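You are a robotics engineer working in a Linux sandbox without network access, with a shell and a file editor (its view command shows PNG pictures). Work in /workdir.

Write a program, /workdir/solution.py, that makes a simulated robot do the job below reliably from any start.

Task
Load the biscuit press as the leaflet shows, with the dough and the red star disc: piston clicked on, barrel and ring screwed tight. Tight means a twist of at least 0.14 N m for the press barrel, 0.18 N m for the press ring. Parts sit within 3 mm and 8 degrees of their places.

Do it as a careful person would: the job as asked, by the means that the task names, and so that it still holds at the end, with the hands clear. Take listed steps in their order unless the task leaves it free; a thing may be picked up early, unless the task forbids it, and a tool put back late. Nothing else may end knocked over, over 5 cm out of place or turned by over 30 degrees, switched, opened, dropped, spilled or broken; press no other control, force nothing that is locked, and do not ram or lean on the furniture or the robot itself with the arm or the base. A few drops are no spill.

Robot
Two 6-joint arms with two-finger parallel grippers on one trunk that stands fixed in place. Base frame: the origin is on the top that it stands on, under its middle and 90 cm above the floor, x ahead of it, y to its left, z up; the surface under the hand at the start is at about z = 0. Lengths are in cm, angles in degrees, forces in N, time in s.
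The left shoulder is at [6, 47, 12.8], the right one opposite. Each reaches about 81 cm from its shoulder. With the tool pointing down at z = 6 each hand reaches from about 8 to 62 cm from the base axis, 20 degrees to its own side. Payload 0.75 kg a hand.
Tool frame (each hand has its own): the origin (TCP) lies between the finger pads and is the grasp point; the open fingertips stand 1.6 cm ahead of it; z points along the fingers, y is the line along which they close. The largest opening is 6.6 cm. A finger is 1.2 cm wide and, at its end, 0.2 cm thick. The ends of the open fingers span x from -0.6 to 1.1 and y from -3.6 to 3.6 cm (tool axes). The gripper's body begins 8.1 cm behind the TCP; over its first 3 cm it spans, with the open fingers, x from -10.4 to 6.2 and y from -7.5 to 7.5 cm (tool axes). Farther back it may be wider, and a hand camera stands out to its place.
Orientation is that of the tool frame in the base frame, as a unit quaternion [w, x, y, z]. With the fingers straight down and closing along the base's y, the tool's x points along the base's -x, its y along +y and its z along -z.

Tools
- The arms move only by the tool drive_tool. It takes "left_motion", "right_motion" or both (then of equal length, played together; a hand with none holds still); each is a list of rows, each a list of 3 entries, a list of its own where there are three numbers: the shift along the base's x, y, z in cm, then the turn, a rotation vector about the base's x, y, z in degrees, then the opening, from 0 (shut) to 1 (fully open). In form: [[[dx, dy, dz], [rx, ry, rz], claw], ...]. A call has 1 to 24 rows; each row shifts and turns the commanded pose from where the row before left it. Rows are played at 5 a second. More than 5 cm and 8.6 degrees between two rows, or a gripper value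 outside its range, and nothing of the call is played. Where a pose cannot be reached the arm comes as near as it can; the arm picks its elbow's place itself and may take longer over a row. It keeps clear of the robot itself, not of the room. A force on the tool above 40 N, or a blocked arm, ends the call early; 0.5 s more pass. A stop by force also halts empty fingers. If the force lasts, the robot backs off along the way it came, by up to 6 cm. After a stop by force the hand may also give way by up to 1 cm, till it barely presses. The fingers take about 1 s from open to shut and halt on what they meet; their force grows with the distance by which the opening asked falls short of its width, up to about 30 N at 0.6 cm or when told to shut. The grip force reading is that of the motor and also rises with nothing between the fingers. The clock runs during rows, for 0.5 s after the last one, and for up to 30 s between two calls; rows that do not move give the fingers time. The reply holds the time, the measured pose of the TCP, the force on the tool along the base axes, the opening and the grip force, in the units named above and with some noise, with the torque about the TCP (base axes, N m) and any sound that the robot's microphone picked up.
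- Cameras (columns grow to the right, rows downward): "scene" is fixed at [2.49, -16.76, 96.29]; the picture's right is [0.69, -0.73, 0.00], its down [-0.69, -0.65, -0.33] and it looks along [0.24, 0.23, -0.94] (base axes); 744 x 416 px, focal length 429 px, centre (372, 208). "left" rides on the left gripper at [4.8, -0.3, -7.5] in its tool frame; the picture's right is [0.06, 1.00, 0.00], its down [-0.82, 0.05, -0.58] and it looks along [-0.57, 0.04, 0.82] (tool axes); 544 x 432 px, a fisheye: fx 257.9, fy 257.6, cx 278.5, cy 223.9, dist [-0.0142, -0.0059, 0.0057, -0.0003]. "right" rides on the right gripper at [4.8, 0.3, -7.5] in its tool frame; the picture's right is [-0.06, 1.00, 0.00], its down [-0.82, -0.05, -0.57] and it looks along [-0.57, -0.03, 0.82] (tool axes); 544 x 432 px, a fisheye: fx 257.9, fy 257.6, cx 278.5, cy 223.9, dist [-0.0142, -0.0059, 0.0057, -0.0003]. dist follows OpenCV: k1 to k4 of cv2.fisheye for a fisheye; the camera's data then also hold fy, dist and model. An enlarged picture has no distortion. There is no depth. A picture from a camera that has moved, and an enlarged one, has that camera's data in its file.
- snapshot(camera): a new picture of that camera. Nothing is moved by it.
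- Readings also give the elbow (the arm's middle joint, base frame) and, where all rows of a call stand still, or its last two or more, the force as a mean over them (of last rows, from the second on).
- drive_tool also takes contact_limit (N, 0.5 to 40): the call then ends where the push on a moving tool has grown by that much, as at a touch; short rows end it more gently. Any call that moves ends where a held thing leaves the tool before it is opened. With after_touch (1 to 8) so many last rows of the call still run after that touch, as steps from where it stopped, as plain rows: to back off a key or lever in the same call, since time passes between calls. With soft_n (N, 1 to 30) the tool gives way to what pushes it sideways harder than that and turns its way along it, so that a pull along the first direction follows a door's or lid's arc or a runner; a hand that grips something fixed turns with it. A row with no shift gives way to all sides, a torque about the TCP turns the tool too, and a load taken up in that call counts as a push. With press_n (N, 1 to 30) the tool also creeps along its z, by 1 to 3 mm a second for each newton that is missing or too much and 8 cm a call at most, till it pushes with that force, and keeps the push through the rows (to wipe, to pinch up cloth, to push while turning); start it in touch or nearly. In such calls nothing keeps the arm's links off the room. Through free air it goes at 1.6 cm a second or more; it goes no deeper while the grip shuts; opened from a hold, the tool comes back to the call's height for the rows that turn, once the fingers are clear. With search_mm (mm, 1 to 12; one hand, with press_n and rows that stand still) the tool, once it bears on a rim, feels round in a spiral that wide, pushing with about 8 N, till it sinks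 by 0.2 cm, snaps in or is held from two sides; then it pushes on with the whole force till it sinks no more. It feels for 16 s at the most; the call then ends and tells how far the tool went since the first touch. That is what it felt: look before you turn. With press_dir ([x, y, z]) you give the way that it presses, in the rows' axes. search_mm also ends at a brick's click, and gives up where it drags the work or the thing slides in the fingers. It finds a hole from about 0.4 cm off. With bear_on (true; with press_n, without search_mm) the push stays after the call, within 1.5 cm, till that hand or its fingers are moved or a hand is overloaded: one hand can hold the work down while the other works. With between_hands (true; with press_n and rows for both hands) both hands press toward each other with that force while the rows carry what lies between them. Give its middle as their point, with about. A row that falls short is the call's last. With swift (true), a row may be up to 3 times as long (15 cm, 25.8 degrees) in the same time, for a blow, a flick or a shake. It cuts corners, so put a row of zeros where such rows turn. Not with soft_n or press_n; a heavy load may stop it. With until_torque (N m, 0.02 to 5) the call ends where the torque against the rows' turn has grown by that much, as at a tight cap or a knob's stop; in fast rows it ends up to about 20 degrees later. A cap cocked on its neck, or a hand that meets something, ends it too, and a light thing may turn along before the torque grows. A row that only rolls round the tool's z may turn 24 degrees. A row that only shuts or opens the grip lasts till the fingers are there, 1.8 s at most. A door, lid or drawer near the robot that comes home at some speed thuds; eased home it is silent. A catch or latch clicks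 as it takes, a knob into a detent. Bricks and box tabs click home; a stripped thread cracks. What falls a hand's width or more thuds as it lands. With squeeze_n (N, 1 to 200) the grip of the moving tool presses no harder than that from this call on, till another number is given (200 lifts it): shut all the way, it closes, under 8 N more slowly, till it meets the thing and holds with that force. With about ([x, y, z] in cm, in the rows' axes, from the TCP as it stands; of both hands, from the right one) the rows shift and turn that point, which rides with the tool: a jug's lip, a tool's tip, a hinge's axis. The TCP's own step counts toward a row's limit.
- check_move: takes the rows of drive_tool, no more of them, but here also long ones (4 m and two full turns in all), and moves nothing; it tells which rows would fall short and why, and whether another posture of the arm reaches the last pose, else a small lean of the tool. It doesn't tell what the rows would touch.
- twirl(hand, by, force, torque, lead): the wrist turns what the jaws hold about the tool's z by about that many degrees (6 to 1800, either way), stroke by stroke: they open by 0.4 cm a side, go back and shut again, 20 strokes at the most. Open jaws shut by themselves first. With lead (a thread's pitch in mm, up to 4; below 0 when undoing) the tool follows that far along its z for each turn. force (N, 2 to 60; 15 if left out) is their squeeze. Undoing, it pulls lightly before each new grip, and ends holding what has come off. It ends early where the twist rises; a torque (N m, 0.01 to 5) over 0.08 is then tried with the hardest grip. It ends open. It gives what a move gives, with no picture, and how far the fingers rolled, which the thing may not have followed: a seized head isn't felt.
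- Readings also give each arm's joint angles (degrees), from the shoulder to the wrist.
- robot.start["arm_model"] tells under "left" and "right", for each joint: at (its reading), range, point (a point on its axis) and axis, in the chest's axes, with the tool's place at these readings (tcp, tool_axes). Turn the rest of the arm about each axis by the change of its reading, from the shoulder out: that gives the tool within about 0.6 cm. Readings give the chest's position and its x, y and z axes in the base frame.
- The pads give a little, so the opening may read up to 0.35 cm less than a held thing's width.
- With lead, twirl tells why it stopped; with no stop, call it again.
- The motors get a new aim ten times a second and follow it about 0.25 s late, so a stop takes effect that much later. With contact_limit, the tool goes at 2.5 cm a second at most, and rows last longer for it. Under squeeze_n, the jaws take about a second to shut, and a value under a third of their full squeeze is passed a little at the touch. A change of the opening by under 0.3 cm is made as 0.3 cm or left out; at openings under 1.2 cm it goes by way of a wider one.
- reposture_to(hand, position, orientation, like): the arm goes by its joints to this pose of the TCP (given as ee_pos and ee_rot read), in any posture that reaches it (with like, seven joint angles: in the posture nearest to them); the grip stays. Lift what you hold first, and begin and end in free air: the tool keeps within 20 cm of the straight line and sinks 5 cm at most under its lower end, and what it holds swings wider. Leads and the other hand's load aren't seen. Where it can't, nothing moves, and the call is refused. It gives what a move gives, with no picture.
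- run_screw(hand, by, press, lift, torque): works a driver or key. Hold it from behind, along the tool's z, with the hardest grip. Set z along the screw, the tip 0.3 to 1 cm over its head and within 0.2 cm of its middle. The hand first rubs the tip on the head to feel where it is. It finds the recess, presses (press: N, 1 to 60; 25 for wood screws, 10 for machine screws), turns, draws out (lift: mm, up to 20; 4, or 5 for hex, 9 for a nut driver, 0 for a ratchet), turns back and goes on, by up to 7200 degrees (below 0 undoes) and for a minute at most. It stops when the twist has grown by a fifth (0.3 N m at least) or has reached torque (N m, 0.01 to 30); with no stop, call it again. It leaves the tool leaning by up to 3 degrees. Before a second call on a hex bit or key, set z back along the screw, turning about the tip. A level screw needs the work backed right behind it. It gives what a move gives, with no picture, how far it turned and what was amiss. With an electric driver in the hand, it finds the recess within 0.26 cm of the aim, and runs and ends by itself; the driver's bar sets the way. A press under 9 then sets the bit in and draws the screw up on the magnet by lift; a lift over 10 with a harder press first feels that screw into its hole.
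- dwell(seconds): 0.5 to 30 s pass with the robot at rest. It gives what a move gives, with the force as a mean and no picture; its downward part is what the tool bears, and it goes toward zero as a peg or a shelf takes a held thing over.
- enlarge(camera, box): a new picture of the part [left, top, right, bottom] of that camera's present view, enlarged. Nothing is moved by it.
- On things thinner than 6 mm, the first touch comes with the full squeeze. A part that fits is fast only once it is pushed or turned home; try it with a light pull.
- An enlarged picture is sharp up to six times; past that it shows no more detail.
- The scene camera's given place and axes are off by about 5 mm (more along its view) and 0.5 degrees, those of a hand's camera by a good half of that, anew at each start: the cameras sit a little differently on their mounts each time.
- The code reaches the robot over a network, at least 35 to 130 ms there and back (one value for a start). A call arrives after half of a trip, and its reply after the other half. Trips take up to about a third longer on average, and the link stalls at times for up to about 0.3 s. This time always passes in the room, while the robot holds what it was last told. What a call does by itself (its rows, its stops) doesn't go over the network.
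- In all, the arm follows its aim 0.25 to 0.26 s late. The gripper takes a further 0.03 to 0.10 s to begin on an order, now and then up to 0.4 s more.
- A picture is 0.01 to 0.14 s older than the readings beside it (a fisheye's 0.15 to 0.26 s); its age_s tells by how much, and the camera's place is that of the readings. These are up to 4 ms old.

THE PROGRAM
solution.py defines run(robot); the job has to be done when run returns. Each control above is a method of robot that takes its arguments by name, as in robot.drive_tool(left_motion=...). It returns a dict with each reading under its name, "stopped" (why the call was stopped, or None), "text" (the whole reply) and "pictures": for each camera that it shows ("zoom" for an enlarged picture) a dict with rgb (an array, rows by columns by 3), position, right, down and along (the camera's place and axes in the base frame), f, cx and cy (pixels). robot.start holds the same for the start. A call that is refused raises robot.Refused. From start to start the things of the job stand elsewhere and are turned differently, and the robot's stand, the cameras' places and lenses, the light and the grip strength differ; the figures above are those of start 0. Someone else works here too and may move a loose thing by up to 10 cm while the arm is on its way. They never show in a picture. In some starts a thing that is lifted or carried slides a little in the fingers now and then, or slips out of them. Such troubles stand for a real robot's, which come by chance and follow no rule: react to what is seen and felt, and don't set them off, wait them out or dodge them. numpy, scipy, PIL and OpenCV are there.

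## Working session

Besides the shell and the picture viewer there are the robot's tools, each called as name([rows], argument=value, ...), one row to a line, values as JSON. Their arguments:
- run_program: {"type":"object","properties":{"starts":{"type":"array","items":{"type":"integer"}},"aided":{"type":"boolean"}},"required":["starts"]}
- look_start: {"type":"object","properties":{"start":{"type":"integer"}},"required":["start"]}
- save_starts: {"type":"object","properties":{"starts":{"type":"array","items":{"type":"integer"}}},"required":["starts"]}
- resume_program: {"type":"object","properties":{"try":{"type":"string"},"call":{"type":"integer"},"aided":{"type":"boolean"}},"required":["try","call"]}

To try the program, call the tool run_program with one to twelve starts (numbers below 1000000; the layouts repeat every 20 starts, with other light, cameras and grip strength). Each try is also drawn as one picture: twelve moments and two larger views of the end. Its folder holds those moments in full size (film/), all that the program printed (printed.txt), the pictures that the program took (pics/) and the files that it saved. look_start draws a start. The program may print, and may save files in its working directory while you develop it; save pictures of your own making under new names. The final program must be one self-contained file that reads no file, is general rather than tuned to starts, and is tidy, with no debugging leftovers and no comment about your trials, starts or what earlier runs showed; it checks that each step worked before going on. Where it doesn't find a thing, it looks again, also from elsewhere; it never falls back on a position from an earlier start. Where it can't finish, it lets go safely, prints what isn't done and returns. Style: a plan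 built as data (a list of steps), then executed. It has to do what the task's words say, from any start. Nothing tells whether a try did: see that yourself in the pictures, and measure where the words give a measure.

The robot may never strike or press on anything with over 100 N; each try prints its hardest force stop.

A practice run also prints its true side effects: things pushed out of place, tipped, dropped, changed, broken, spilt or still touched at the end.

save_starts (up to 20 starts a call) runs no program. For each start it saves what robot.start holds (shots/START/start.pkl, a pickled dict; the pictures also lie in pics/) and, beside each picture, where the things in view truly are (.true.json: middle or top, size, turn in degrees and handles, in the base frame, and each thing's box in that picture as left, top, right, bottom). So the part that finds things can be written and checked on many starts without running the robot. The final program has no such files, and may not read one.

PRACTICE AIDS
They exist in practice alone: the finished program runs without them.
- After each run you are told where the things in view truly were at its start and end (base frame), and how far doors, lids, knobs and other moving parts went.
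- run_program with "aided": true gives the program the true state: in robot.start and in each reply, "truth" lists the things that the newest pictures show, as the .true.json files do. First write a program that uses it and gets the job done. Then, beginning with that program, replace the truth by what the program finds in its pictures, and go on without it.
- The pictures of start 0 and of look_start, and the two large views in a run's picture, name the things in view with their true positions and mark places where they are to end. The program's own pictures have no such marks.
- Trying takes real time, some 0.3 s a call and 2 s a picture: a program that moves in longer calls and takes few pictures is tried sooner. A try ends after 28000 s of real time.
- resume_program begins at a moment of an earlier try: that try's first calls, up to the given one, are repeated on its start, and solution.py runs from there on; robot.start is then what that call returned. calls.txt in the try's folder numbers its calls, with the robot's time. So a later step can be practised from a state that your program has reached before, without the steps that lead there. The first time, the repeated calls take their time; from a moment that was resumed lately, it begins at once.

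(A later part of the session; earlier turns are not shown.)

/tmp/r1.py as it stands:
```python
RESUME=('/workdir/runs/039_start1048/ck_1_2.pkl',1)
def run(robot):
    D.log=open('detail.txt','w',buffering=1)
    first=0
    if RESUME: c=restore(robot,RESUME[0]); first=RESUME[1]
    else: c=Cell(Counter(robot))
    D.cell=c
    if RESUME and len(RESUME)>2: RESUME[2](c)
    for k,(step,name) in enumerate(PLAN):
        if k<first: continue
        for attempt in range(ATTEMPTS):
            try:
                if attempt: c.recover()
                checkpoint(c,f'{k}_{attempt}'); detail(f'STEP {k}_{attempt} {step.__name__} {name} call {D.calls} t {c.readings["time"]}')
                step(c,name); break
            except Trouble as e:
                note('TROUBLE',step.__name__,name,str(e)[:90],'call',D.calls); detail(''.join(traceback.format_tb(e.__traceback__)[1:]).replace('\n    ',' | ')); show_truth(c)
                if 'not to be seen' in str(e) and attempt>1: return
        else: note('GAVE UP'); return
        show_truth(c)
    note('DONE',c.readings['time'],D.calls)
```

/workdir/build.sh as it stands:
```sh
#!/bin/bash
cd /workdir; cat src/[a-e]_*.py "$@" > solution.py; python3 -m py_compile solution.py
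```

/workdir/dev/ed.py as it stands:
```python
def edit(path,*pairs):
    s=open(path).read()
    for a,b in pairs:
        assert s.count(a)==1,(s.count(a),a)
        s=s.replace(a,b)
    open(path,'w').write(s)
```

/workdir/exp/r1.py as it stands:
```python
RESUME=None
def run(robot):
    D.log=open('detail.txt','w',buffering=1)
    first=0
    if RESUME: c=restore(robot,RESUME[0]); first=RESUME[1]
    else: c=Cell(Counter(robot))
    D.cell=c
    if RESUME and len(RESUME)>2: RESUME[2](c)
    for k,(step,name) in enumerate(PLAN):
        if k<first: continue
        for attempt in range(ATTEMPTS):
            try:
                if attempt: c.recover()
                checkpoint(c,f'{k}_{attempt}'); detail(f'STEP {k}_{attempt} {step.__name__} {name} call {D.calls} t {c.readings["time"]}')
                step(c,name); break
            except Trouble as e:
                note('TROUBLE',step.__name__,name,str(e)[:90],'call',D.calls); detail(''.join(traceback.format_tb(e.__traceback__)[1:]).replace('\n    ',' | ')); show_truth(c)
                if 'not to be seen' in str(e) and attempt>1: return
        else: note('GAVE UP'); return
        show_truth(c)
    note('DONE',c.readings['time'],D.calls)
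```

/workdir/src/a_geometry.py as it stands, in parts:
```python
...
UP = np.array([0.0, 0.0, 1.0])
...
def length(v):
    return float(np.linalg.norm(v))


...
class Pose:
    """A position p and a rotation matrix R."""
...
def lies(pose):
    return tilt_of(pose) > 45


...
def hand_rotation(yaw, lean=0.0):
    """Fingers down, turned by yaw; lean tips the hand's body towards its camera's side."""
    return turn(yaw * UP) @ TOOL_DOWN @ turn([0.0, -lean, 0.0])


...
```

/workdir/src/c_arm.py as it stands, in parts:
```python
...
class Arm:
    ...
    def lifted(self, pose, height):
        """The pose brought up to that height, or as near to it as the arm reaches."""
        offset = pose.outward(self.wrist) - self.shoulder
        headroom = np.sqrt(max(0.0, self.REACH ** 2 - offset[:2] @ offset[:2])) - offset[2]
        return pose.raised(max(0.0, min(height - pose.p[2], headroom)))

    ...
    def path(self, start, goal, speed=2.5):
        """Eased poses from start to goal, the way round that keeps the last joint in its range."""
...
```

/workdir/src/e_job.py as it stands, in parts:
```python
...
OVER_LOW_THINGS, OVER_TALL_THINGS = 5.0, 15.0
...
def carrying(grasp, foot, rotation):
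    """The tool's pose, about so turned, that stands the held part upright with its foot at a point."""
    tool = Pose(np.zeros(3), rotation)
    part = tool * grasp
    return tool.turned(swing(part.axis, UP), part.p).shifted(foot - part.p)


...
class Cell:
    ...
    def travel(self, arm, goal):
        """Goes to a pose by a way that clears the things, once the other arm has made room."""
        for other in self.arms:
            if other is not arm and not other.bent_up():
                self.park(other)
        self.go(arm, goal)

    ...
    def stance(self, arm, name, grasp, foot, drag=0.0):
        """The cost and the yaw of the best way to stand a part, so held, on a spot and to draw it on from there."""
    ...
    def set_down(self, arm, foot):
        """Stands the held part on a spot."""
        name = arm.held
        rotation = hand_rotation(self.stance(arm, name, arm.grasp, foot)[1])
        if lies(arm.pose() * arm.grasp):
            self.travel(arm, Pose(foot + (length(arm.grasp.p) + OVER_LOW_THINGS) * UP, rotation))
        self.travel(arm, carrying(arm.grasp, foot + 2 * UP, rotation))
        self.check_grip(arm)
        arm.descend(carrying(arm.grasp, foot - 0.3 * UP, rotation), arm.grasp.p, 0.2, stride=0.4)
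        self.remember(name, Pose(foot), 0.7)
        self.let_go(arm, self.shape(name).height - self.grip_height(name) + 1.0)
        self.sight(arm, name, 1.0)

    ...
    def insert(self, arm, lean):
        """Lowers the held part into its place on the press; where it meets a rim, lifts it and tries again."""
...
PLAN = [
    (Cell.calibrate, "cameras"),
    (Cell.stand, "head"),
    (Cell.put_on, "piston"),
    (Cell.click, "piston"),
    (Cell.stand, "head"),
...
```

```bash
cd /workdir && python3 - <<'E'
import sys; sys.path.insert(0,'dev')
from ed import edit
edit('src/e_job.py',('''        """Stands the held part on a spot."""
        name = arm.held
        rotation = hand_rotation(self.stance(arm, name, arm.grasp, foot)[1])
        if lies(arm.pose() * arm.grasp):
            self.travel(arm, Pose(foot + (length(arm.grasp.p) + OVER_LOW_THINGS) * UP, rotation))
        self.travel(arm, carrying(arm.grasp, foot + 2 * UP, rotation))
''','''        """Stands the held part on a spot. One that lies in the hand is turned upright well above the table."""
        name = arm.held
        rotation = hand_rotation(self.stance(arm, name, arm.grasp, foot)[1])
        above = carrying(arm.grasp, foot + 2 * UP, rotation)
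        if lies(arm.pose() * arm.grasp):
            for pose in (arm.pose(), above):
                self.travel(arm, arm.lifted(pose, length(arm.grasp.p) + OVER_LOW_THINGS))
        self.travel(arm, above)
'''))
E
grep -h "^STEP 5_1" runs/043_start1042/detail.txt runs/043_start1051/detail.txt; sed -n 80,120p exp/dbg.py; ls runs/043_start1042/*.pkl; ls exp
```

```text
STEP 5_1 put_on barrel call 236 t 269.9
STEP 5_1 put_on barrel call 199 t 223.7
def checkpoint(c,tag):
    def plain(v):
        if isinstance(v,Pose): return ('POSE',v.p,v.R)
        if isinstance(v,dict): return {k:plain(x) for k,x in v.items()}
        return v
    pickle.dump((D.calls,D.n,c.robot.start,plain({k:v for k,v in c.__dict__.items() if k not in('robot','arms','estimates','tried')}),c.estimates.__dict__,[plain({k:a.__dict__[k] for k in('looked_from','claw','held','grasp')}) for a in c.arms]),open(f'ck_{tag}.pkl','wb'))
def restore(robot,path):
    def rich(v):
        if isinstance(v,tuple) and v and v[0]=='POSE': return Pose(v[1],v[2])
        if isinstance(v,dict): return {k:rich(x) for k,x in v.items()}
        return v
    D.calls,D.n,start,state,E,arms=pickle.load(open(path,'rb'))
    r=Counter(robot); r.start=start; c=Cell(r); c.__dict__.update(rich(state)); c.estimates.__dict__.update(E)
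    for a,d in zip(c.arms,arms): a.__dict__.update(rich(d))
    return c
_tighten=Cell.tighten
def tighten(self,name,**k):
    pos=D.log.tell()
    try: _tighten(self,name,**k)
    finally:
        import re
        L=open('detail.txt').read()[pos:].split('\n'); R=[re.search(r'N (\S+) T (\S+)',l) for l in L if 'tighten.bear' in l]
        if R: note('   tighten',name,'free %.2f n %d'%(self.free_twist[name],len(R)),'N',R[-1][1],'T',*[l.split()[-1] for l in L if 'steady_twist' in l][-4:])
Cell.tighten=tighten
wrap_method(Arm,'steady_twist',lambda z:'%.3f'%z,detail)
PLAN[:]=[(getattr(Cell,p[0].__name__),)+tuple(p[1:]) for p in PLAN]
runs/043_start1042/ck_0_0.pkl
runs/043_start1042/ck_1_0.pkl
runs/043_start1042/ck_2_0.pkl
runs/043_start1042/ck_2_1.pkl
runs/043_start1042/ck_2_2.pkl
runs/043_start1042/ck_3_0.pkl
runs/043_start1042/ck_4_0.pkl
runs/043_start1042/ck_5_0.pkl
runs/043_start1042/ck_5_1.pkl
cell0.py
dbg.py
drop.py
e1.py
e2.py
e3.py
e4.py
e5.py
e6.py
e7.py
f1.py
f2.py
r1.py
t1.py
t2.py
t3.py
t4.py
t5.py
t6.py
t7.py
x1.py
x2.py
```

```bash
cd /workdir && cat > exp/r2.py <<'E'
def stop_after(c):
    del PLAN[6:]
RESUME=('/workdir/runs/043_start1042/ck_5_1.pkl',5,stop_after)
E
./build.sh exp/dbg.py exp/r1.py exp/r2.py
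```

```text
(no output)
```

resume_program(try="043_start1042", call=236, aided=true)

```text
start 1042: the program ran to its end; ended at 431 s after 152 calls; force stops 0; side effects: none; picture: runs/044_start1042/film.png
truly, at the start (base frame, cm): biscuit press head middle [18.0, -5.0, 4.4], turned 51.0 degrees; dough roll middle [24.3, -25.7, 4.3], turned -4.0 degrees; star disc middle [16.0, -23.2, 1.9], turned -90.0 degrees; press piston middle [20.2, 11.9, 1.3], turned 11.0 degrees; press barrel middle [27.3, 17.2, 6.4], turned -70.0 degrees; press ring middle [16.4, 18.1, 1.3], turned -70.0 degrees; biscuit press leaflet middle [50.3, 5.8, 13.3], turned -80.0 degrees; bar disc middle [26.0, -32.8, 1.9], turned -90.0 degrees; press parts tray middle [22.6, 15.5, 0.6], turned -70.0 degrees; press disc tray middle [21.0, -28.0, 0.7], turned -90.0 degrees; flower disc middle [16.0, -32.8, 1.9], turned -90.0 degrees; chopping board middle [55.0, -42.0, 0.7], turned 90.0 degrees
truly, at the end (base frame, cm): biscuit press head middle [18.0, -5.2, 4.4], turned 51.0 degrees; dough roll middle [24.3, -25.7, 4.3], turned -4.0 degrees; star disc middle [16.0, -23.2, 1.9], turned -90.0 degrees; press piston middle [17.9, -5.2, 8.4], turned -64.0 degrees; press barrel middle [17.9, -5.2, 12.8], turned 25.0 degrees; press ring middle [16.4, 18.0, 1.3], turned -70.0 degrees; bar disc middle [26.0, -32.8, 1.9], turned -90.0 degrees; flower disc middle [16.0, -32.8, 1.9], turned -90.0 degrees; press disc tray middle [21.0, -28.0, 0.7], turned -90.0 degrees; press parts tray middle [22.6, 15.5, 0.6], turned -70.0 degrees; biscuit press leaflet middle [50.3, 5.8, 13.3], turned -80.0 degrees; chopping board middle [55.0, -42.0, 0.7], turned 90.0 degrees
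   find barrel: err 0.3 at [28.6, -4.0, 2.5] tilt 90
   set_down -> ok
DONE 430.5 388
```

```bash
cd /workdir && grep -n "go.move\|TEXT\|stance" runs/044_start1042/detail.txt | sed -n 1,40p | cut -c1-200 | tail -28; sed -i 's/043_start1042/043_start1051/' exp/r2.py; ./build.sh exp/dbg.py exp/r1.py exp/r2.py
```

```text
13:   stance barrel -> cost 0.9 yaw 36
14:   stance barrel -> cost 0.1 yaw 56
15:   stance barrel -> cost 0.3 yaw 41
16:   stance barrel -> cost 2.0 yaw 26
17:   stance barrel -> cost 100.2 yaw 86
18:   stance barrel -> cost 100.3 yaw 41
19:   stance barrel -> cost 100.4 yaw 41
21:      242 go.move l n14 t280 [24.47 36.89 26.24] lean [-1.37 -0.33] roll 1 N -7.6 T -0.02 w 6.60 g 0
22:      243 go.move l n2 t281 [24.1  37.08 26.01] lean [ 0.16 -0.4 ] roll 2 N -7.0 T 0.00 w 6.60 g 0
23:      244 go.move r n24 t286 [ 31.89 -13.54  15.76] lean [ 10.48 -22.16] roll 97 N 3.6 T 0.08 w 6.58 g 0
24:      245 go.move r n1 t287 [ 31.9  -13.53  15.77] lean [ 10.39 -22.24] roll 97 N 4.5 T 0.06 w 6.58 g 0
25:      246 go.move r n2 t288 [ 32.21 -13.02  16.38] lean [ 10.1  -23.77] roll 98 N 1.8 T 0.06 w 6.58 g 0
63:   stance barrel -> cost 0.0 yaw 71
64:      282 go.move r n5 t321 [30.67 -8.72 16.38] lean [  5.08 -26.97] roll 106 N -9.2 T -0.08 w 4.88 g 24 foot [27.33  2.04 14.48]
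65:      283 go.move r n2 t322 [30.52 -8.71 16.99] lean [  4.77 -27.56] roll 105 N -7.9 T 0.08 w 4.88 g 24 foot [27.13  2.04 15.19]
66:      284 go.move r n2 t323 [30.05 -8.97 16.42] lean [  5.58 -27.33] roll 105 N -7.6 T 0.05 w 4.88 g 23 foot [26.61  1.77 14.63]
67:      285 go.move r n24 t328 [28.09 10.72 16.2 ] lean [ -8.01 -39.24] roll 16 N 2.1 T -0.07 w 4.86 g 23 foot [22.54 11.74  6.27]
68:      286 go.move r n12 t331 [27.88 17.07 16.15] lean [-13.79 -41.48] roll -4 N 2.4 T 0.10 w 4.86 g 23 foot [27.86 16.59  4.75]
69:      287 go.move r n2 t332 [27.88 17.3  15.43] lean [-14.8  -42.43] roll -1 N -3.4 T -0.13 w 4.86 g 23 foot [27.92 17.2   4.01]
70:      288 go.move r n2 t333 [27.64 17.3  15.67] lean [-14.22 -42.77] roll -2 N -8.0 T 0.06 w 4.86 g 23 foot [27.62 17.27  4.26]
71:      289 go.move r n2 t334 [27.63 16.92 13.71] lean [-14.67 -43.17] roll -2 N -6.3 T -0.11 w 4.86 g 23 foot [27.7  17.04  2.29]
108:      323 go.move r n24 t371 [ 24.17 -36.7   27.67] lean [ 0.63 -0.44] roll 1 N -9.2 T -0.03 w 6.56 g 0
109:      324 go.move r n2 t372 [ 23.92 -37.16  26.1 ] lean [0.58 0.26] roll 1 N -5.7 T -0.00 w 6.56 g 0
110:      325 go.move l n10 t374 [26.82 18.06 19.04] lean [-9.61 14.49] roll 1 N 3.4 T 0.07 w 6.60 g 0
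111:      326 go.move l n2 t375 [27.27 17.95 19.21] lean [-10.62  14.43] roll 2 N 3.0 T 0.04 w 6.60 g 0
141:      354 go.move l n3 t399 [28.23 17.01 16.61] lean [-10.5   14.52] roll 2 N -8.2 T 0.05 w 4.91 g 25 foot [28.48 16.69  4.99]
142:      355 go.move l n10 t402 [23.59 -1.7  26.45] lean [-3.81 17.25] roll 8 N 0.6 T -0.00 w 4.91 g 25 foot [23.62 -2.05 14.82]
143:      356 go.move l n2 t403 [23.5  -1.76 26.19] lean [-3.42 16.68] roll 9 N 1.0 T 0.03 w 4.91 g 25 foot [23.52 -1.97 14.57]
```

resume_program(try="043_start1051", call=199, aided=true)

```text
start 1051: the program ran to its end; ended at 385 s after 144 calls; force stops 0; side effects: none; picture: runs/045_start1051/film.png
truly, at the start (base frame, cm): biscuit press head middle [15.6, -3.0, 4.4], turned -173.0 degrees; dough roll middle [18.4, -17.1, 4.3], turned -43.0 degrees; star disc middle [11.8, -17.2, 1.9], turned -98.0 degrees; press piston middle [10.3, 15.1, 1.3], turned 89.0 degrees; press barrel middle [21.0, 19.0, 6.4], turned -90.0 degrees; press ring middle [11.0, 23.5, 1.3], turned -90.0 degrees; biscuit press leaflet middle [43.6, 8.6, 13.3], turned -78.0 degrees; bar disc middle [20.4, -28.1, 1.9], turned -98.0 degrees; press disc tray middle [16.1, -22.7, 0.7], turned -98.0 degrees; press parts tray middle [16.0, 19.0, 0.6], turned -90.0 degrees; flower disc middle [10.5, -26.7, 1.9], turned -98.0 degrees; chopping board middle [50.0, -37.0, 0.7], turned 90.0 degrees
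truly, at the end (base frame, cm): biscuit press head middle [15.6, -2.8, 4.4], turned -173.0 degrees; dough roll middle [18.4, -17.1, 4.3], turned -43.0 degrees; star disc middle [11.8, -17.2, 1.9], turned -98.0 degrees; press piston middle [15.7, -2.8, 8.4], turned 57.0 degrees; press barrel middle [15.7, -2.8, 12.8], turned -9.0 degrees; press ring middle [11.0, 23.5, 1.3], turned -90.0 degrees; bar disc middle [20.4, -28.1, 1.9], turned -98.0 degrees; press disc tray middle [16.1, -22.7, 0.7], turned -98.0 degrees; flower disc middle [10.5, -26.7, 1.9], turned -98.0 degrees; press parts tray middle [16.0, 19.0, 0.6], turned -90.0 degrees; biscuit press leaflet middle [43.6, 8.6, 13.3], turned -78.0 degrees; chopping board middle [50.0, -37.0, 0.7], turned 90.0 degrees
   find barrel: err 0.1 at [29.8, -7.2, 2.5] tilt 90
   set_down -> ok
DONE 384.4 343
```

```bash
cd /workdir && mkdir -p old/c10a && cp src/*.py old/c10a/ && ./build.sh && wc -l solution.py && awk 'length>120 {print FILENAME": "FNR}' solution.py; cat src/a_geometry.py
```

```text
1599 solution.py
from collections import namedtuple
from contextlib import suppress
from itertools import product

import cv2
import numpy as np
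from scipy.ndimage import gaussian_filter1d, maximum_filter
from scipy.spatial.transform import Rotation

# Lengths are in cm, angles in degrees, forces in N and twists in N m.

UP = np.array([0.0, 0.0, 1.0])
TOOL_DOWN = np.diag([-1.0, 1.0, -1.0])


class Trouble(Exception):
    """A step did not come out as it should."""


# ---------------------------------------------------------------- geometry

def unit(v):
    return v / np.maximum(np.linalg.norm(v, axis=-1, keepdims=True), 1e-12)


def length(v):
    return float(np.linalg.norm(v))


def turn(vector):
    return cv2.Rodrigues(np.radians(vector))[0]


def turn_vector(matrix):
    return Rotation.from_matrix(matrix).as_rotvec(degrees=True)


def swing(a, b):
    """The shortest turn that takes direction a to direction b, as a vector."""
    normal = np.cross(a, b)
    return unit(normal) * np.degrees(np.arctan2(length(normal), a @ b))


def wrap(angle):
    return (angle + 180.0) % 360.0 - 180.0


def heading(v):
    return float(np.degrees(np.arctan2(v[1], v[0])))


def circle(radius, z, count):
    a = np.arange(count) * 2 * np.pi / count
    return np.c_[radius * np.cos(a), radius * np.sin(a), np.full(count, z)]


class Pose:
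    """A position p and a rotation matrix R."""

    def __init__(self, p, R=None):
        self.p = np.array(p, float)
        self.R = np.eye(3) if R is None else R

    @property
    def axis(self):
        return self.R[:, 2]

    def __mul__(self, other):
        return Pose(self.p + self.R @ other.p, self.R @ other.R)

    def inverse(self):
        return Pose(-self.R.T @ self.p, self.R.T)

    def outward(self, points):
        return self.p + points @ self.R.T

    def inward(self, points):
        return (points - self.p) @ self.R

    def at(self, height):
        return self.p + height * self.axis

    def shifted(self, shift):
        return Pose(self.p + shift, self.R)

    def raised(self, height):
        return Pose(self.p + height * UP, self.R)

    def turned(self, vector, pivot):
        R = turn(vector)
        return Pose(pivot + R @ (self.p - pivot), R @ self.R)

    def twist_to(self, other):
        return np.r_[other.p - self.p, turn_vector(other.R @ self.R.T)]


def tilt_of(pose):
    return length(swing(pose.axis, UP))


def lies(pose):
    return tilt_of(pose) > 45


def free_turn(pose):
    """About how far a part may be turned from a pose that it is thought to have."""
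    return 8.0 if lies(pose) else 3.0


def hand_rotation(yaw, lean=0.0):
    """Fingers down, turned by yaw; lean tips the hand's body towards its camera's side."""
    return turn(yaw * UP) @ TOOL_DOWN @ turn([0.0, -lean, 0.0])


# ------------------------------------------------------------------ shapes

class Round:
    """A turned part, with z along its axis from its foot.

    solids: (inner radius, outer radius, z from, z to); rings: sharp edges (radius, z);
    walls: cylinders (radius, z from, z to) whose silhouettes show.
    """

    def __init__(self, solids, rings, walls):
        self.solids, self.rings, self.walls = solids, rings, walls
        self.height = max(s[3] for s in solids)
        self.radius = max(s[1] for s in solids)
        self.middle = float(np.mean([z for _, z in rings]))
        self.corners = np.vstack([circle(r, z, 12) for r, z in rings])

    def under(self, other, z, centred):
        """This part with another one set on it at height z. That one's edges count only if it is centred."""
        return Round(self.solids + [(a, b, lo + z, hi + z) for a, b, lo, hi in other.solids],
                     self.rings + [(r, h + z) for r, h in other.rings if centred],
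                     self.walls + [(r, lo + z, hi + z) for r, lo, hi in other.walls if centred])

    def top(self, depth):
        """The same part, with only the edges down to that depth."""
        z = self.height - depth
        return Round(self.solids, [(r, h) for r, h in self.rings if h > z],
                     [(r, max(lo, z), hi) for r, lo, hi in self.walls if hi > z])

    def distance(self, points):
        """How near the points (in the part's frame) come to it."""
        r, z = np.hypot(points[:, 0], points[:, 1]), points[:, 2]
        return min(np.maximum(r - outer, np.maximum(lo - z, z - hi)).min() for _, outer, lo, hi in self.solids)

    def outline(self, eye, spacing):
        """Points on the edges that may show from eye, and the edges' directions there."""
        distance, bearing = np.hypot(eye[0], eye[1]), np.arctan2(eye[1], eye[0])
        points, tangents = [], []
        for r, z in self.rings:
            n = int(np.clip(2 * np.pi * r / spacing, 10, 140))
            a = bearing + (np.arange(n) + 0.5) * 2 * np.pi / n
            points.append(np.c_[r * np.cos(a), r * np.sin(a), np.full(n, z)])
            tangents.append(np.c_[-np.sin(a), np.cos(a), np.zeros(n)])
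        for r, lo, hi in self.walls:
            if distance > 1.05 * r:
                n = int(np.clip((hi - lo) * distance / length(eye - lo * UP) / spacing, 1, 60))
                z = lo + (np.arange(n) + 0.5) * (hi - lo) / n
                for a in bearing + np.array([1, -1]) * np.arccos(r / distance):
                    points.append(np.c_[np.full(n, r * np.cos(a)), np.full(n, r * np.sin(a)), z])
                    tangents.append(np.tile(UP, (n, 1)))
        points, tangents = np.vstack(points), np.vstack(tangents)
        shown = ~self.hides(points, eye)
        return points[shown], tangents[shown]

    def hides(self, points, eye, margin=-0.012):
        """Which points the part hides from eye (all in the part's frame)."""
        d = eye - points
        dz = np.where(np.abs(d[:, 2]) < 1e-6, 1e-6, d[:, 2])
        a = (d[:, :2] ** 2).sum(1) + 1e-12
        b = (points[:, :2] * d[:, :2]).sum(1)
        c = (points[:, :2] ** 2).sum(1)
        hidden = np.zeros(len(points), bool)
        for inner, outer, z0, z1 in self.solids:
            t0, t1 = (z0 - margin - points[:, 2]) / dz, (z1 + margin - points[:, 2]) / dz
            lo, hi = np.maximum(np.minimum(t0, t1), 0), np.minimum(np.maximum(t0, t1), 1)
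            nearest, first, last = (a * t * t + 2 * b * t + c for t in (np.clip(-b / a, lo, hi), lo, hi))
            through = np.maximum(first, last) > ((inner - margin) ** 2 if inner else -1)
            hidden |= (lo < hi) & (nearest < (outer + margin) ** 2) & through
        return hidden


class Squashed:
    """A soft part as it is in a grip: narrower along its y, and a little longer."""

    def __init__(self, shape, share):
        self.shape, self.scale = shape, np.array([1.0, share, 1.015])
        self.middle, self.corners = shape.middle, shape.corners

    def outline(self, eye, spacing):
        points, tangents = self.shape.outline(eye / self.scale, spacing)
        return points * self.scale, unit(tangents * self.scale)

    def hides(self, points, eye, margin):
        return self.shape.hides(points / self.scale, eye / self.scale, margin)


class Fingers:
    """The two wedge-shaped fingers at an opening, in the tool frame."""

    TIP, NEAR, FAR, THICK = 1.59, 0.83, -0.17, 0.16
    NEAR_SLOPE, FAR_SLOPE, OUTER_SLOPE, INNER_SLOPE = 0.19, 0.36, 0.46, 0.10
    middle = TIP

    def __init__(self, opening):
        self.half = opening / 2 - 0.01
        self.corners = np.array([[x, side * (self.half + y), z] for side in (1, -1)
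                                 for x, y, z in ((self.NEAR, 0, self.TIP), (1.4, 1.2, -1.4), (-1.2, 0.3, -1.4))])

    def outline(self, eye, spacing):
        points, tangents = [], []
        for side in (1, -1):
            edges = [((self.NEAR, self.half + self.THICK), (self.NEAR_SLOPE, self.OUTER_SLOPE, -1), 3.0),
                     ((self.FAR, self.half), (-self.FAR_SLOPE, self.INNER_SLOPE, -1), 3.0),
                     ((self.FAR, self.half), (1, 0, 0), self.NEAR - self.FAR - 0.1)]
            for corner, way, span in edges:
                mirror = np.array([1, side, 1])
                s = np.arange(0.1, span, spacing)[:, None]
                points.append((np.r_[corner, self.TIP] + s * np.array(way)) * mirror)
                tangents.append(np.tile(unit(np.array(way) * mirror), (len(s), 1)))
        return np.vstack(points), np.vstack(tangents)

    def hides(self, points, eye, margin=0.05):
        hidden = np.zeros(len(points), bool)
        for side in (1, -1):
            normals = np.array([[0, 0, 1], [0, 0, -1], [1, 0, self.NEAR_SLOPE], [-1, 0, self.FAR_SLOPE],
                                [0, side, self.OUTER_SLOPE], [0, -side, -self.INNER_SLOPE]])
            limits = np.array([0, self.TIP + 6.5, self.NEAR, -self.FAR, self.half + self.THICK, -self.half])
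            room = limits + margin - (points - self.TIP * UP) @ normals.T
            rate = (eye - points) @ normals.T
            t = room / np.where(np.abs(rate) < 1e-9, 1e-9, rate)
            hidden |= np.where(rate < 0, t, 0).max(1).clip(0) < np.where(rate >= 0, t, 1).min(1).clip(None, 1)
        return hidden


def hand_points():
    """Points that fill the open hand, in the tool frame."""
    boxes = [(-2.5, 2.5, 7.5, -9.3, -6.5), (2.5, 6.3, 1.5, -9.3, -6.3), (-11, -3, 2.5, -13, -8.1), (-4, 4, 4, -22, -9)]
    boxes += [(-0.6 - 0.36 * d, 1.1 + 0.2 * d, 3.5 + 0.46 * d, 1.6 - d, 1.6 - d) for d in range(8)]
    spans = [[np.linspace(a, b, int((b - a) / 1.6 + 1.99)) for a, b in ((x0, x1), (-y, y), (z0, z1))]
             for x0, x1, y, z0, z1 in boxes]
    return np.vstack([np.stack(np.meshgrid(*span), -1).reshape(-1, 3) for span in spans])


HAND = hand_points()
MAST = Round([(0, 5.0, 0, 4), (0, 2.5, 0, 90)], [(2.5, 90)], [])
SHAPES = {
    "head": Round([(0, 4.3, 0, 1.4), (0, 0.9, 1.4, 3.7), (0, 2.7, 3.7, 5.9), (0, 2.6, 5.8, 6.0),
                   (0, 2.14, 5.9, 7.05), (0, 1.99, 7.0, 7.2), (0, 0.8, 7.1, 7.38), (0, 0.4, 7.3, 8.6),
                   (0, 0.3, 8.5, 8.7)],
                  [(2.7, 3.7), (2.7, 5.9), (2.6, 6.01), (2.14, 7.05), (1.985, 7.21), (0.8, 7.39),
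                   (0.4, 8.6), (0.3, 8.7)],
                  [(2.695, 3.7, 5.9), (2.14, 6.1, 7.05), (0.4, 7.4, 8.6)]),
    "piston": Round([(0, 2.1, 0, 1.66), (0, 1.3, 1.6, 1.8)], [(2.1, 0.01), (2.1, 1.66)], [(2.1, 0, 1.66)]),
    "barrel": Round([(2.2, 2.5, 0, 11.9), (2.26, 2.5, 11.8, 12)],
                    [(2.5, 0), (2.5, 2.0), (2.5, 3.4), (2.5, 12), (2.2, 11.9), (2.26, 12)], [(2.5, 0, 12)]),
    "dough": Round([(0, 2.0, 0.3, 7.5), (0, 1.7, 0, 7.8)],
                   [(2.0, 0.3), (2.0, 7.5), (1.7, 7.8)], [(2.0, 0.3, 7.5)]),
    "disc": Round([(0, 2.48, 0.6, 1.0), (0, 2.1, 0, 0.7)], [(2.48, 1.0), (2.48, 0.6)], [(2.48, 0.6, 1.0)]),
    "ring": Round([(2.55, 2.9, 0, 1.8), (1.8, 2.9, 1.4, 1.8)],
                  [(2.9, 0.02), (2.9, 1.8), (1.805, 1.8), (1.805, 1.4)], [(2.9, 0, 1.8)]),
}
# The flat parts upside down. The first ring of each is an edge that the upright part does not show.
UPTURNED = {
    "piston": Round([(0.44, 2.1, 0.14, 1.8), (0, 1.3, 0, 0.2)], [(0.44, 1.8), (2.1, 0.15), (2.1, 1.8)],
                    [(2.1, 0.14, 1.8)]),
    "disc": Round([(0, 2.48, 0, 0.4), (0, 2.13, 0.3, 0.85), (0, 1.97, 0.8, 1.0)],
                  [(2.13, 0.85), (1.97, 1.0), (2.13, 0.41), (2.48, 0.4), (2.48, 0.01)], [(2.48, 0, 0.4)]),
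    "ring": Round([(2.56, 2.9, 0, 1.7), (2.65, 2.9, 1.6, 1.8), (1.8, 2.9, 0, 0.4)],
                  [(2.65, 1.8), (2.9, 0.02), (2.9, 1.8), (1.805, 0.01), (1.805, 0.4)], [(2.9, 0, 1.8)]),
}
```

```bash
cd /workdir && cat src/b_vision.py src/b_zdetect.py
```

```text
# ------------------------------------------------------------------ vision

class Camera:
    """A lens (pinhole or fisheye) at a pose."""

    def __init__(self, picture, pose=None):
        u, _, v = np.linalg.svd(np.column_stack([picture["right"], picture["down"], picture["along"]]))
        self.pose = pose or Pose(picture["position"], u @ v)
        self.f = np.array([picture["f"], picture.get("fy", picture["f"])])
        self.centre = np.array([picture["cx"], picture["cy"]]) - 0.5
        self.dist = picture["dist"] if picture.get("model") == "fisheye" else None
        self.rgb = picture["rgb"]
        self.size = np.array(self.rgb.shape[1::-1])
        self.tones = np.sqrt(self.rgb * np.float32(255))

    def pixels(self, points):
        q = self.pose.inward(points)
        if self.dist is None:
            return q[..., :2] / np.maximum(q[..., 2:], 1e-3) * self.f + self.centre
        r = np.maximum(np.hypot(q[..., 0], q[..., 1]), 1e-9)
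        angle = np.arctan2(r, q[..., 2])
        bent = angle * np.polyval(np.r_[self.dist[::-1], 1.0], angle ** 2)
        return q[..., :2] * (bent / r)[..., None] * self.f + self.centre

    def inside(self, pixels, border=3):
        ok = ((pixels > border) & (pixels < self.size - 1 - border)).all(-1)
        if self.dist is not None:
            ok &= np.linalg.norm(pixels - self.centre, axis=-1) < 1.03 * self.f[0]
        return ok

    def sample(self, image, pixels):
        x, y = (np.float32(pixels[..., k]) for k in (0, 1))
        return cv2.remap(image, x, y, cv2.INTER_LINEAR, borderMode=cv2.BORDER_REPLICATE)


# match: how well the edges that should show do show; seen: their share of all the edges that face the camera.
Fit = namedtuple("Fit", "pose match seen covariance")
GOOD_MATCH, CLEAR_MATCH = 0.45, 0.65


def shown_edges(camera, shape, pose, blockers, gap):
    """Edge points of a shape that show in the picture, their pixels and the edge normals there."""
    eye = camera.pose.p
    spacing = gap * length(pose.at(shape.middle) - eye) / camera.f[0]
    points, tangents = shape.outline(pose.inward(eye), spacing)
    points, tangents = pose.outward(points), tangents @ pose.R.T
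    shown = camera.inside(camera.pixels(points))
    for other, place in blockers:
        shown &= ~other.hides(place.inward(points), place.inward(eye), 0.04)
    pixels = camera.pixels(points[shown])
    along = unit(camera.pixels(points[shown] + 1e-3 * tangents[shown]) - pixels)
    return points[shown], pixels, along[:, ::-1] * [1, -1], shown.sum() / max(len(shown), 1)


def edge_peaks(camera, pixels, normals, reach):
    """The colour steps across each edge point: their offsets in pixels and their weights."""
    s = np.arange(-reach - 3, reach + 3.01, 0.5)
    along = normals[:, ::-1] * [-1, 1]
    profile = sum(camera.sample(camera.tones, (pixels + k * along)[:, None] + s[:, None] * normals[:, None])
                  for k in (-1.5, 0, 1.5)) / 3
    slope = 2 * np.linalg.norm(gaussian_filter1d(profile, 1.6, axis=1, order=1), axis=2)
    before, here, after = slope[:, :-2], slope[:, 1:-1], slope[:, 2:]
    strength = np.where((here > before) & (here >= after) & (np.abs(s[1:-1]) < reach), here, 0)
    offset = s[1:-1] + 0.25 * (before - after) / np.minimum(before - 2 * here + after, -1e-6)
    best = np.argsort(-strength, axis=1)[:, :6]
    strength = np.take_along_axis(strength, best, 1)
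    return np.where(strength > 0, np.take_along_axis(offset, best, 1), 0), strength ** 2 / (strength ** 2 + 25)


def fit_edges(camera, shape, guess, spread, blockers=(), widths=(8, 5, 3, 1.5, 1, 1)):
    """Moves a shape from its guessed pose till its edges lie on the picture's.

    spread: how far it may be off in its three shifts and three turns.
    """
    stiffness = np.diag(np.asarray(spread, float) ** -2)
    pose, total = guess, np.zeros(6)
    for width in widths:
        points, pixels, normals, seen = shown_edges(camera, shape, pose, blockers, max(5, width))
        if len(points) < 12:
            return Fit(guess, 0.0, 0.0, np.linalg.inv(stiffness))
        pivot = pose.at(shape.middle)
        moves = list(np.eye(3)) + [np.radians(np.cross(e, points - pivot)) for e in np.eye(3)]
        rates = np.stack([((camera.pixels(points + 1e-3 * m) - pixels) * normals).sum(1) * 1e3 for m in moves], 1)
        offsets, weights = edge_peaks(camera, pixels, normals, int(2.5 * width + 2))
        step = np.zeros(6)
        for _ in range(8):
            errors = offsets - (rates @ step)[:, None]
            votes = weights * np.exp(-0.5 * (errors / width) ** 2)
            support = votes.sum(1)
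            trust = support / (support + 0.3) / (2 * width) ** 2
            information = rates.T @ (rates * trust[:, None]) + stiffness
            pull = rates.T @ (trust * (votes * errors).sum(1) / (support + 1e-9))
            step += np.linalg.solve(information, pull - stiffness @ (total + step))
        total += step
        pose = pose.turned(step[3:], pivot).shifted(step[:3])
    return Fit(pose, float(votes.max(1).mean()) * min(1.0, 4 * seen), seen, np.linalg.inv(information))


def edge_tensor(tones):
    gy, gx = np.gradient(cv2.GaussianBlur(tones, (0, 0), 0.8), axis=(0, 1))
    return np.stack([(gx * gx).sum(2), (gx * gy).sum(2), (gy * gy).sum(2)], -1)


def edge_agreement(tensor, normals):
    """Near 1 where the picture has a clear edge across these normals, near 0 elsewhere."""
    nx, ny = normals[..., 0], normals[..., 1]
    across = tensor[..., 0] * nx * nx + 2 * tensor[..., 1] * nx * ny + tensor[..., 2] * ny * ny
    return (across / (tensor[..., 0] + tensor[..., 2] + 16)) ** 2


def likely_shifts(camera, shape, guess, blockers, reach, count):
    """Shifts across the view, within reach, at which the shape's edges meet many of the picture's."""
    scale = length(guess.at(shape.middle) - camera.pose.p) / camera.f[0]
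    coarse = max(1.0, 0.1 / scale)
    _, pixels, normals, _ = shown_edges(camera, shape, guess, blockers, 2 * coarse)
    if len(pixels) < 12:
        return [np.zeros(3)]
    tensor = edge_tensor(cv2.resize(camera.tones, None, fx=1 / coarse, fy=1 / coarse, interpolation=cv2.INTER_AREA))
    n = int(reach / scale / coarse) + 1
    tensor = np.pad(tensor, ((n + 1, n + 1), (n + 1, n + 1), (0, 0)))
    score = sum(edge_agreement(tensor[v:v + 2 * n + 1, u:u + 2 * n + 1], normal)
                for (u, v), normal in zip(np.round((pixels + 0.5) / coarse + 0.5).astype(int), normals))
    score = cv2.GaussianBlur(score, (0, 0), 0.8)
    rows, columns = np.nonzero(score == maximum_filter(score, 5))
    order = np.argsort(-score[rows, columns])[:count]
    anchor = guess.at(shape.middle)
    rates = np.stack([(camera.pixels(anchor + 1e-3 * e) - camera.pixels(anchor)) * 1e3 for e in np.eye(3)], 1)
    return [np.linalg.pinv(rates) @ (np.array([columns[k] - n, rows[k] - n]) * coarse) for k in order]


def find_shape(camera, shape, guesses, reach, spread, blockers=(), enough=CLEAR_MATCH):
    """The best fit of a shape within reach of guessed poses. The first is favoured, and may be good enough alone."""
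    best = []
    for guess in guesses:
        starts = [np.zeros(3)] + likely_shifts(camera, shape, guess, blockers, reach, 2)
        fits = [fit_edges(camera, shape, guess.shifted(s), spread, blockers, widths)
                for s in starts for widths in ((12, 8, 5, 3, 1.5, 1, 1), (4, 3, 2, 1, 1))]
        best.append(max(fits, key=lambda fit: fit.match * min(1.0, 0.7 + fit.seen)))
        if best[0].match > enough:
            break
    return max(best, key=lambda fit: fit.match * min(1.0, 0.7 + fit.seen) + 0.05 * (fit is best[0]))


# Colours by their lowest and highest brightness, green and blue; all against the table's grey and the last two
# against red.
COLOURS = {
    "red": ([0.6, 0.0, 0.0], [9.0, 0.62, 0.62]),
    "tan": ([0.6, 0.75, 0.48], [9.0, 1.02, 0.89]),
    "pale": ([0.85, 0.88, 0.88], [9.0, 1.2, 1.35]),
    "dark": ([0.0, 0.0, 0.0], [0.82, 9.0, 9.0]),
}
# Where each part shows its colours: (colour, radius, z).
PAINTS = {
    "head": [("dark", 3.6, 1.4), ("pale", 1.4, 7.2)],
    "piston": [("pale", 0.3, 1.8), ("pale", 1.4, 1.8)],
    "barrel": [("dark", 1.2, 12.0), ("pale", 2.38, 12.0)],
    "dough": [("tan", 1.0, 7.8), ("tan", 2.0, 6.0)],
    "disc": [("red", 2.0, 1.0)],
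    "ring": [("dark", 2.35, 1.8)],
}
# The same for parts that have fallen on their side.
SIDE_PAINTS = {
    "piston": [("pale", 2.1, 0.9)],
    "barrel": [("red", 2.5, 2.7)],
    "dough": [("tan", 2.0, 1.2), ("tan", 2.0, 6.6)],
    "ring": [("dark", 2.9, 0.9)],
}


TABLE = np.array([[x, y, 0.0] for x in range(6, 54, 4) for y in range(-44, 45, 4)])


class Survey:
    """A wide picture of the table, made ready for seeking parts in it."""

    STEPS = np.array([[x, y, 0.0] for x in np.arange(-2, 2, 0.2) for y in np.arange(-2, 2, 0.2)])
    STRIDES = np.array([[x, y, 0.0] for x in np.arange(-1.7, 2, 0.67) for y in np.arange(-1.7, 2, 0.67)])

    def __init__(self, camera, blockers):
        self.camera, self.blockers = camera, blockers
        rgb = np.float32(camera.rgb)
        pixels = camera.pixels(TABLE)
        self.in_view = TABLE[camera.inside(pixels)]
        table = camera.sample(rgb, pixels[camera.inside(pixels)][None])[0]
        level = table.max(1)
        rgb /= np.median(table[(np.ptp(table, axis=1) < 0.3 * level) & (level > 0.4 * np.percentile(level, 80))], 0)
        features = np.dstack([rgb.max(2), rgb[..., 1:] / (rgb[..., :1] + 1e-3)])
        self.colours = {name: np.float32(((features >= low) & (features <= high)).all(2))
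                        for name, (low, high) in COLOURS.items()}
        self.tensor = edge_tensor(camera.tones)

    def painted(self, shape, paints, pose, shifts):
        """How well the part's colours show, at each of these shifts from a pose."""
        score = np.ones(len(shifts))
        for colour, radius, z in paints:
            points = circle(radius, z, 16)
            points = pose.outward(points[~shape.hides(points, pose.inward(self.camera.pose.p))])
            if len(points):
                pixels = self.camera.pixels(points + shifts[:, None])
                score *= np.minimum(1.0, 0.1 + 1.3 * self.camera.sample(self.colours[colour], pixels).mean(1))
        return score

    def candidates(self, shape, paints, poses):
        """The two likeliest sightings of a part near any of these poses: (the pose seen, the height assumed)."""
        peaks = []
        for pose in poses:
            if self.painted(shape, paints, pose, self.STRIDES).max() < 0.15:
                continue
            upper = shape if lies(pose) else shape.top(5.1)
            points, _, normals, seen = shown_edges(self.camera, upper, pose, self.blockers, 4)
            if seen > 0.5:
                pixels = self.camera.pixels(points + self.STEPS[:, None])
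                score = edge_agreement(self.camera.sample(self.tensor, pixels), normals).mean(1)
                score *= self.painted(shape, paints, pose, self.STEPS)
                peaks.append((score.max(), pose.shifted(self.STEPS[score.argmax()])))
        found = []
        for _, guess in sorted(peaks, key=lambda peak: -peak[0])[:8]:
            spread = [0.5, 0.5, 0.3] + [free_turn(guess)] * 3
            fit = fit_edges(self.camera, shape, guess, spread, self.blockers, (3, 2, 1, 1))
            found.append((fit.match * self.painted(shape, paints, fit.pose, np.zeros((1, 3)))[0], fit.pose, guess.p[2]))
        return [candidate[1:] for candidate in sorted(found, key=lambda c: -c[0])[:2] if candidate[0] > 0.4]
```

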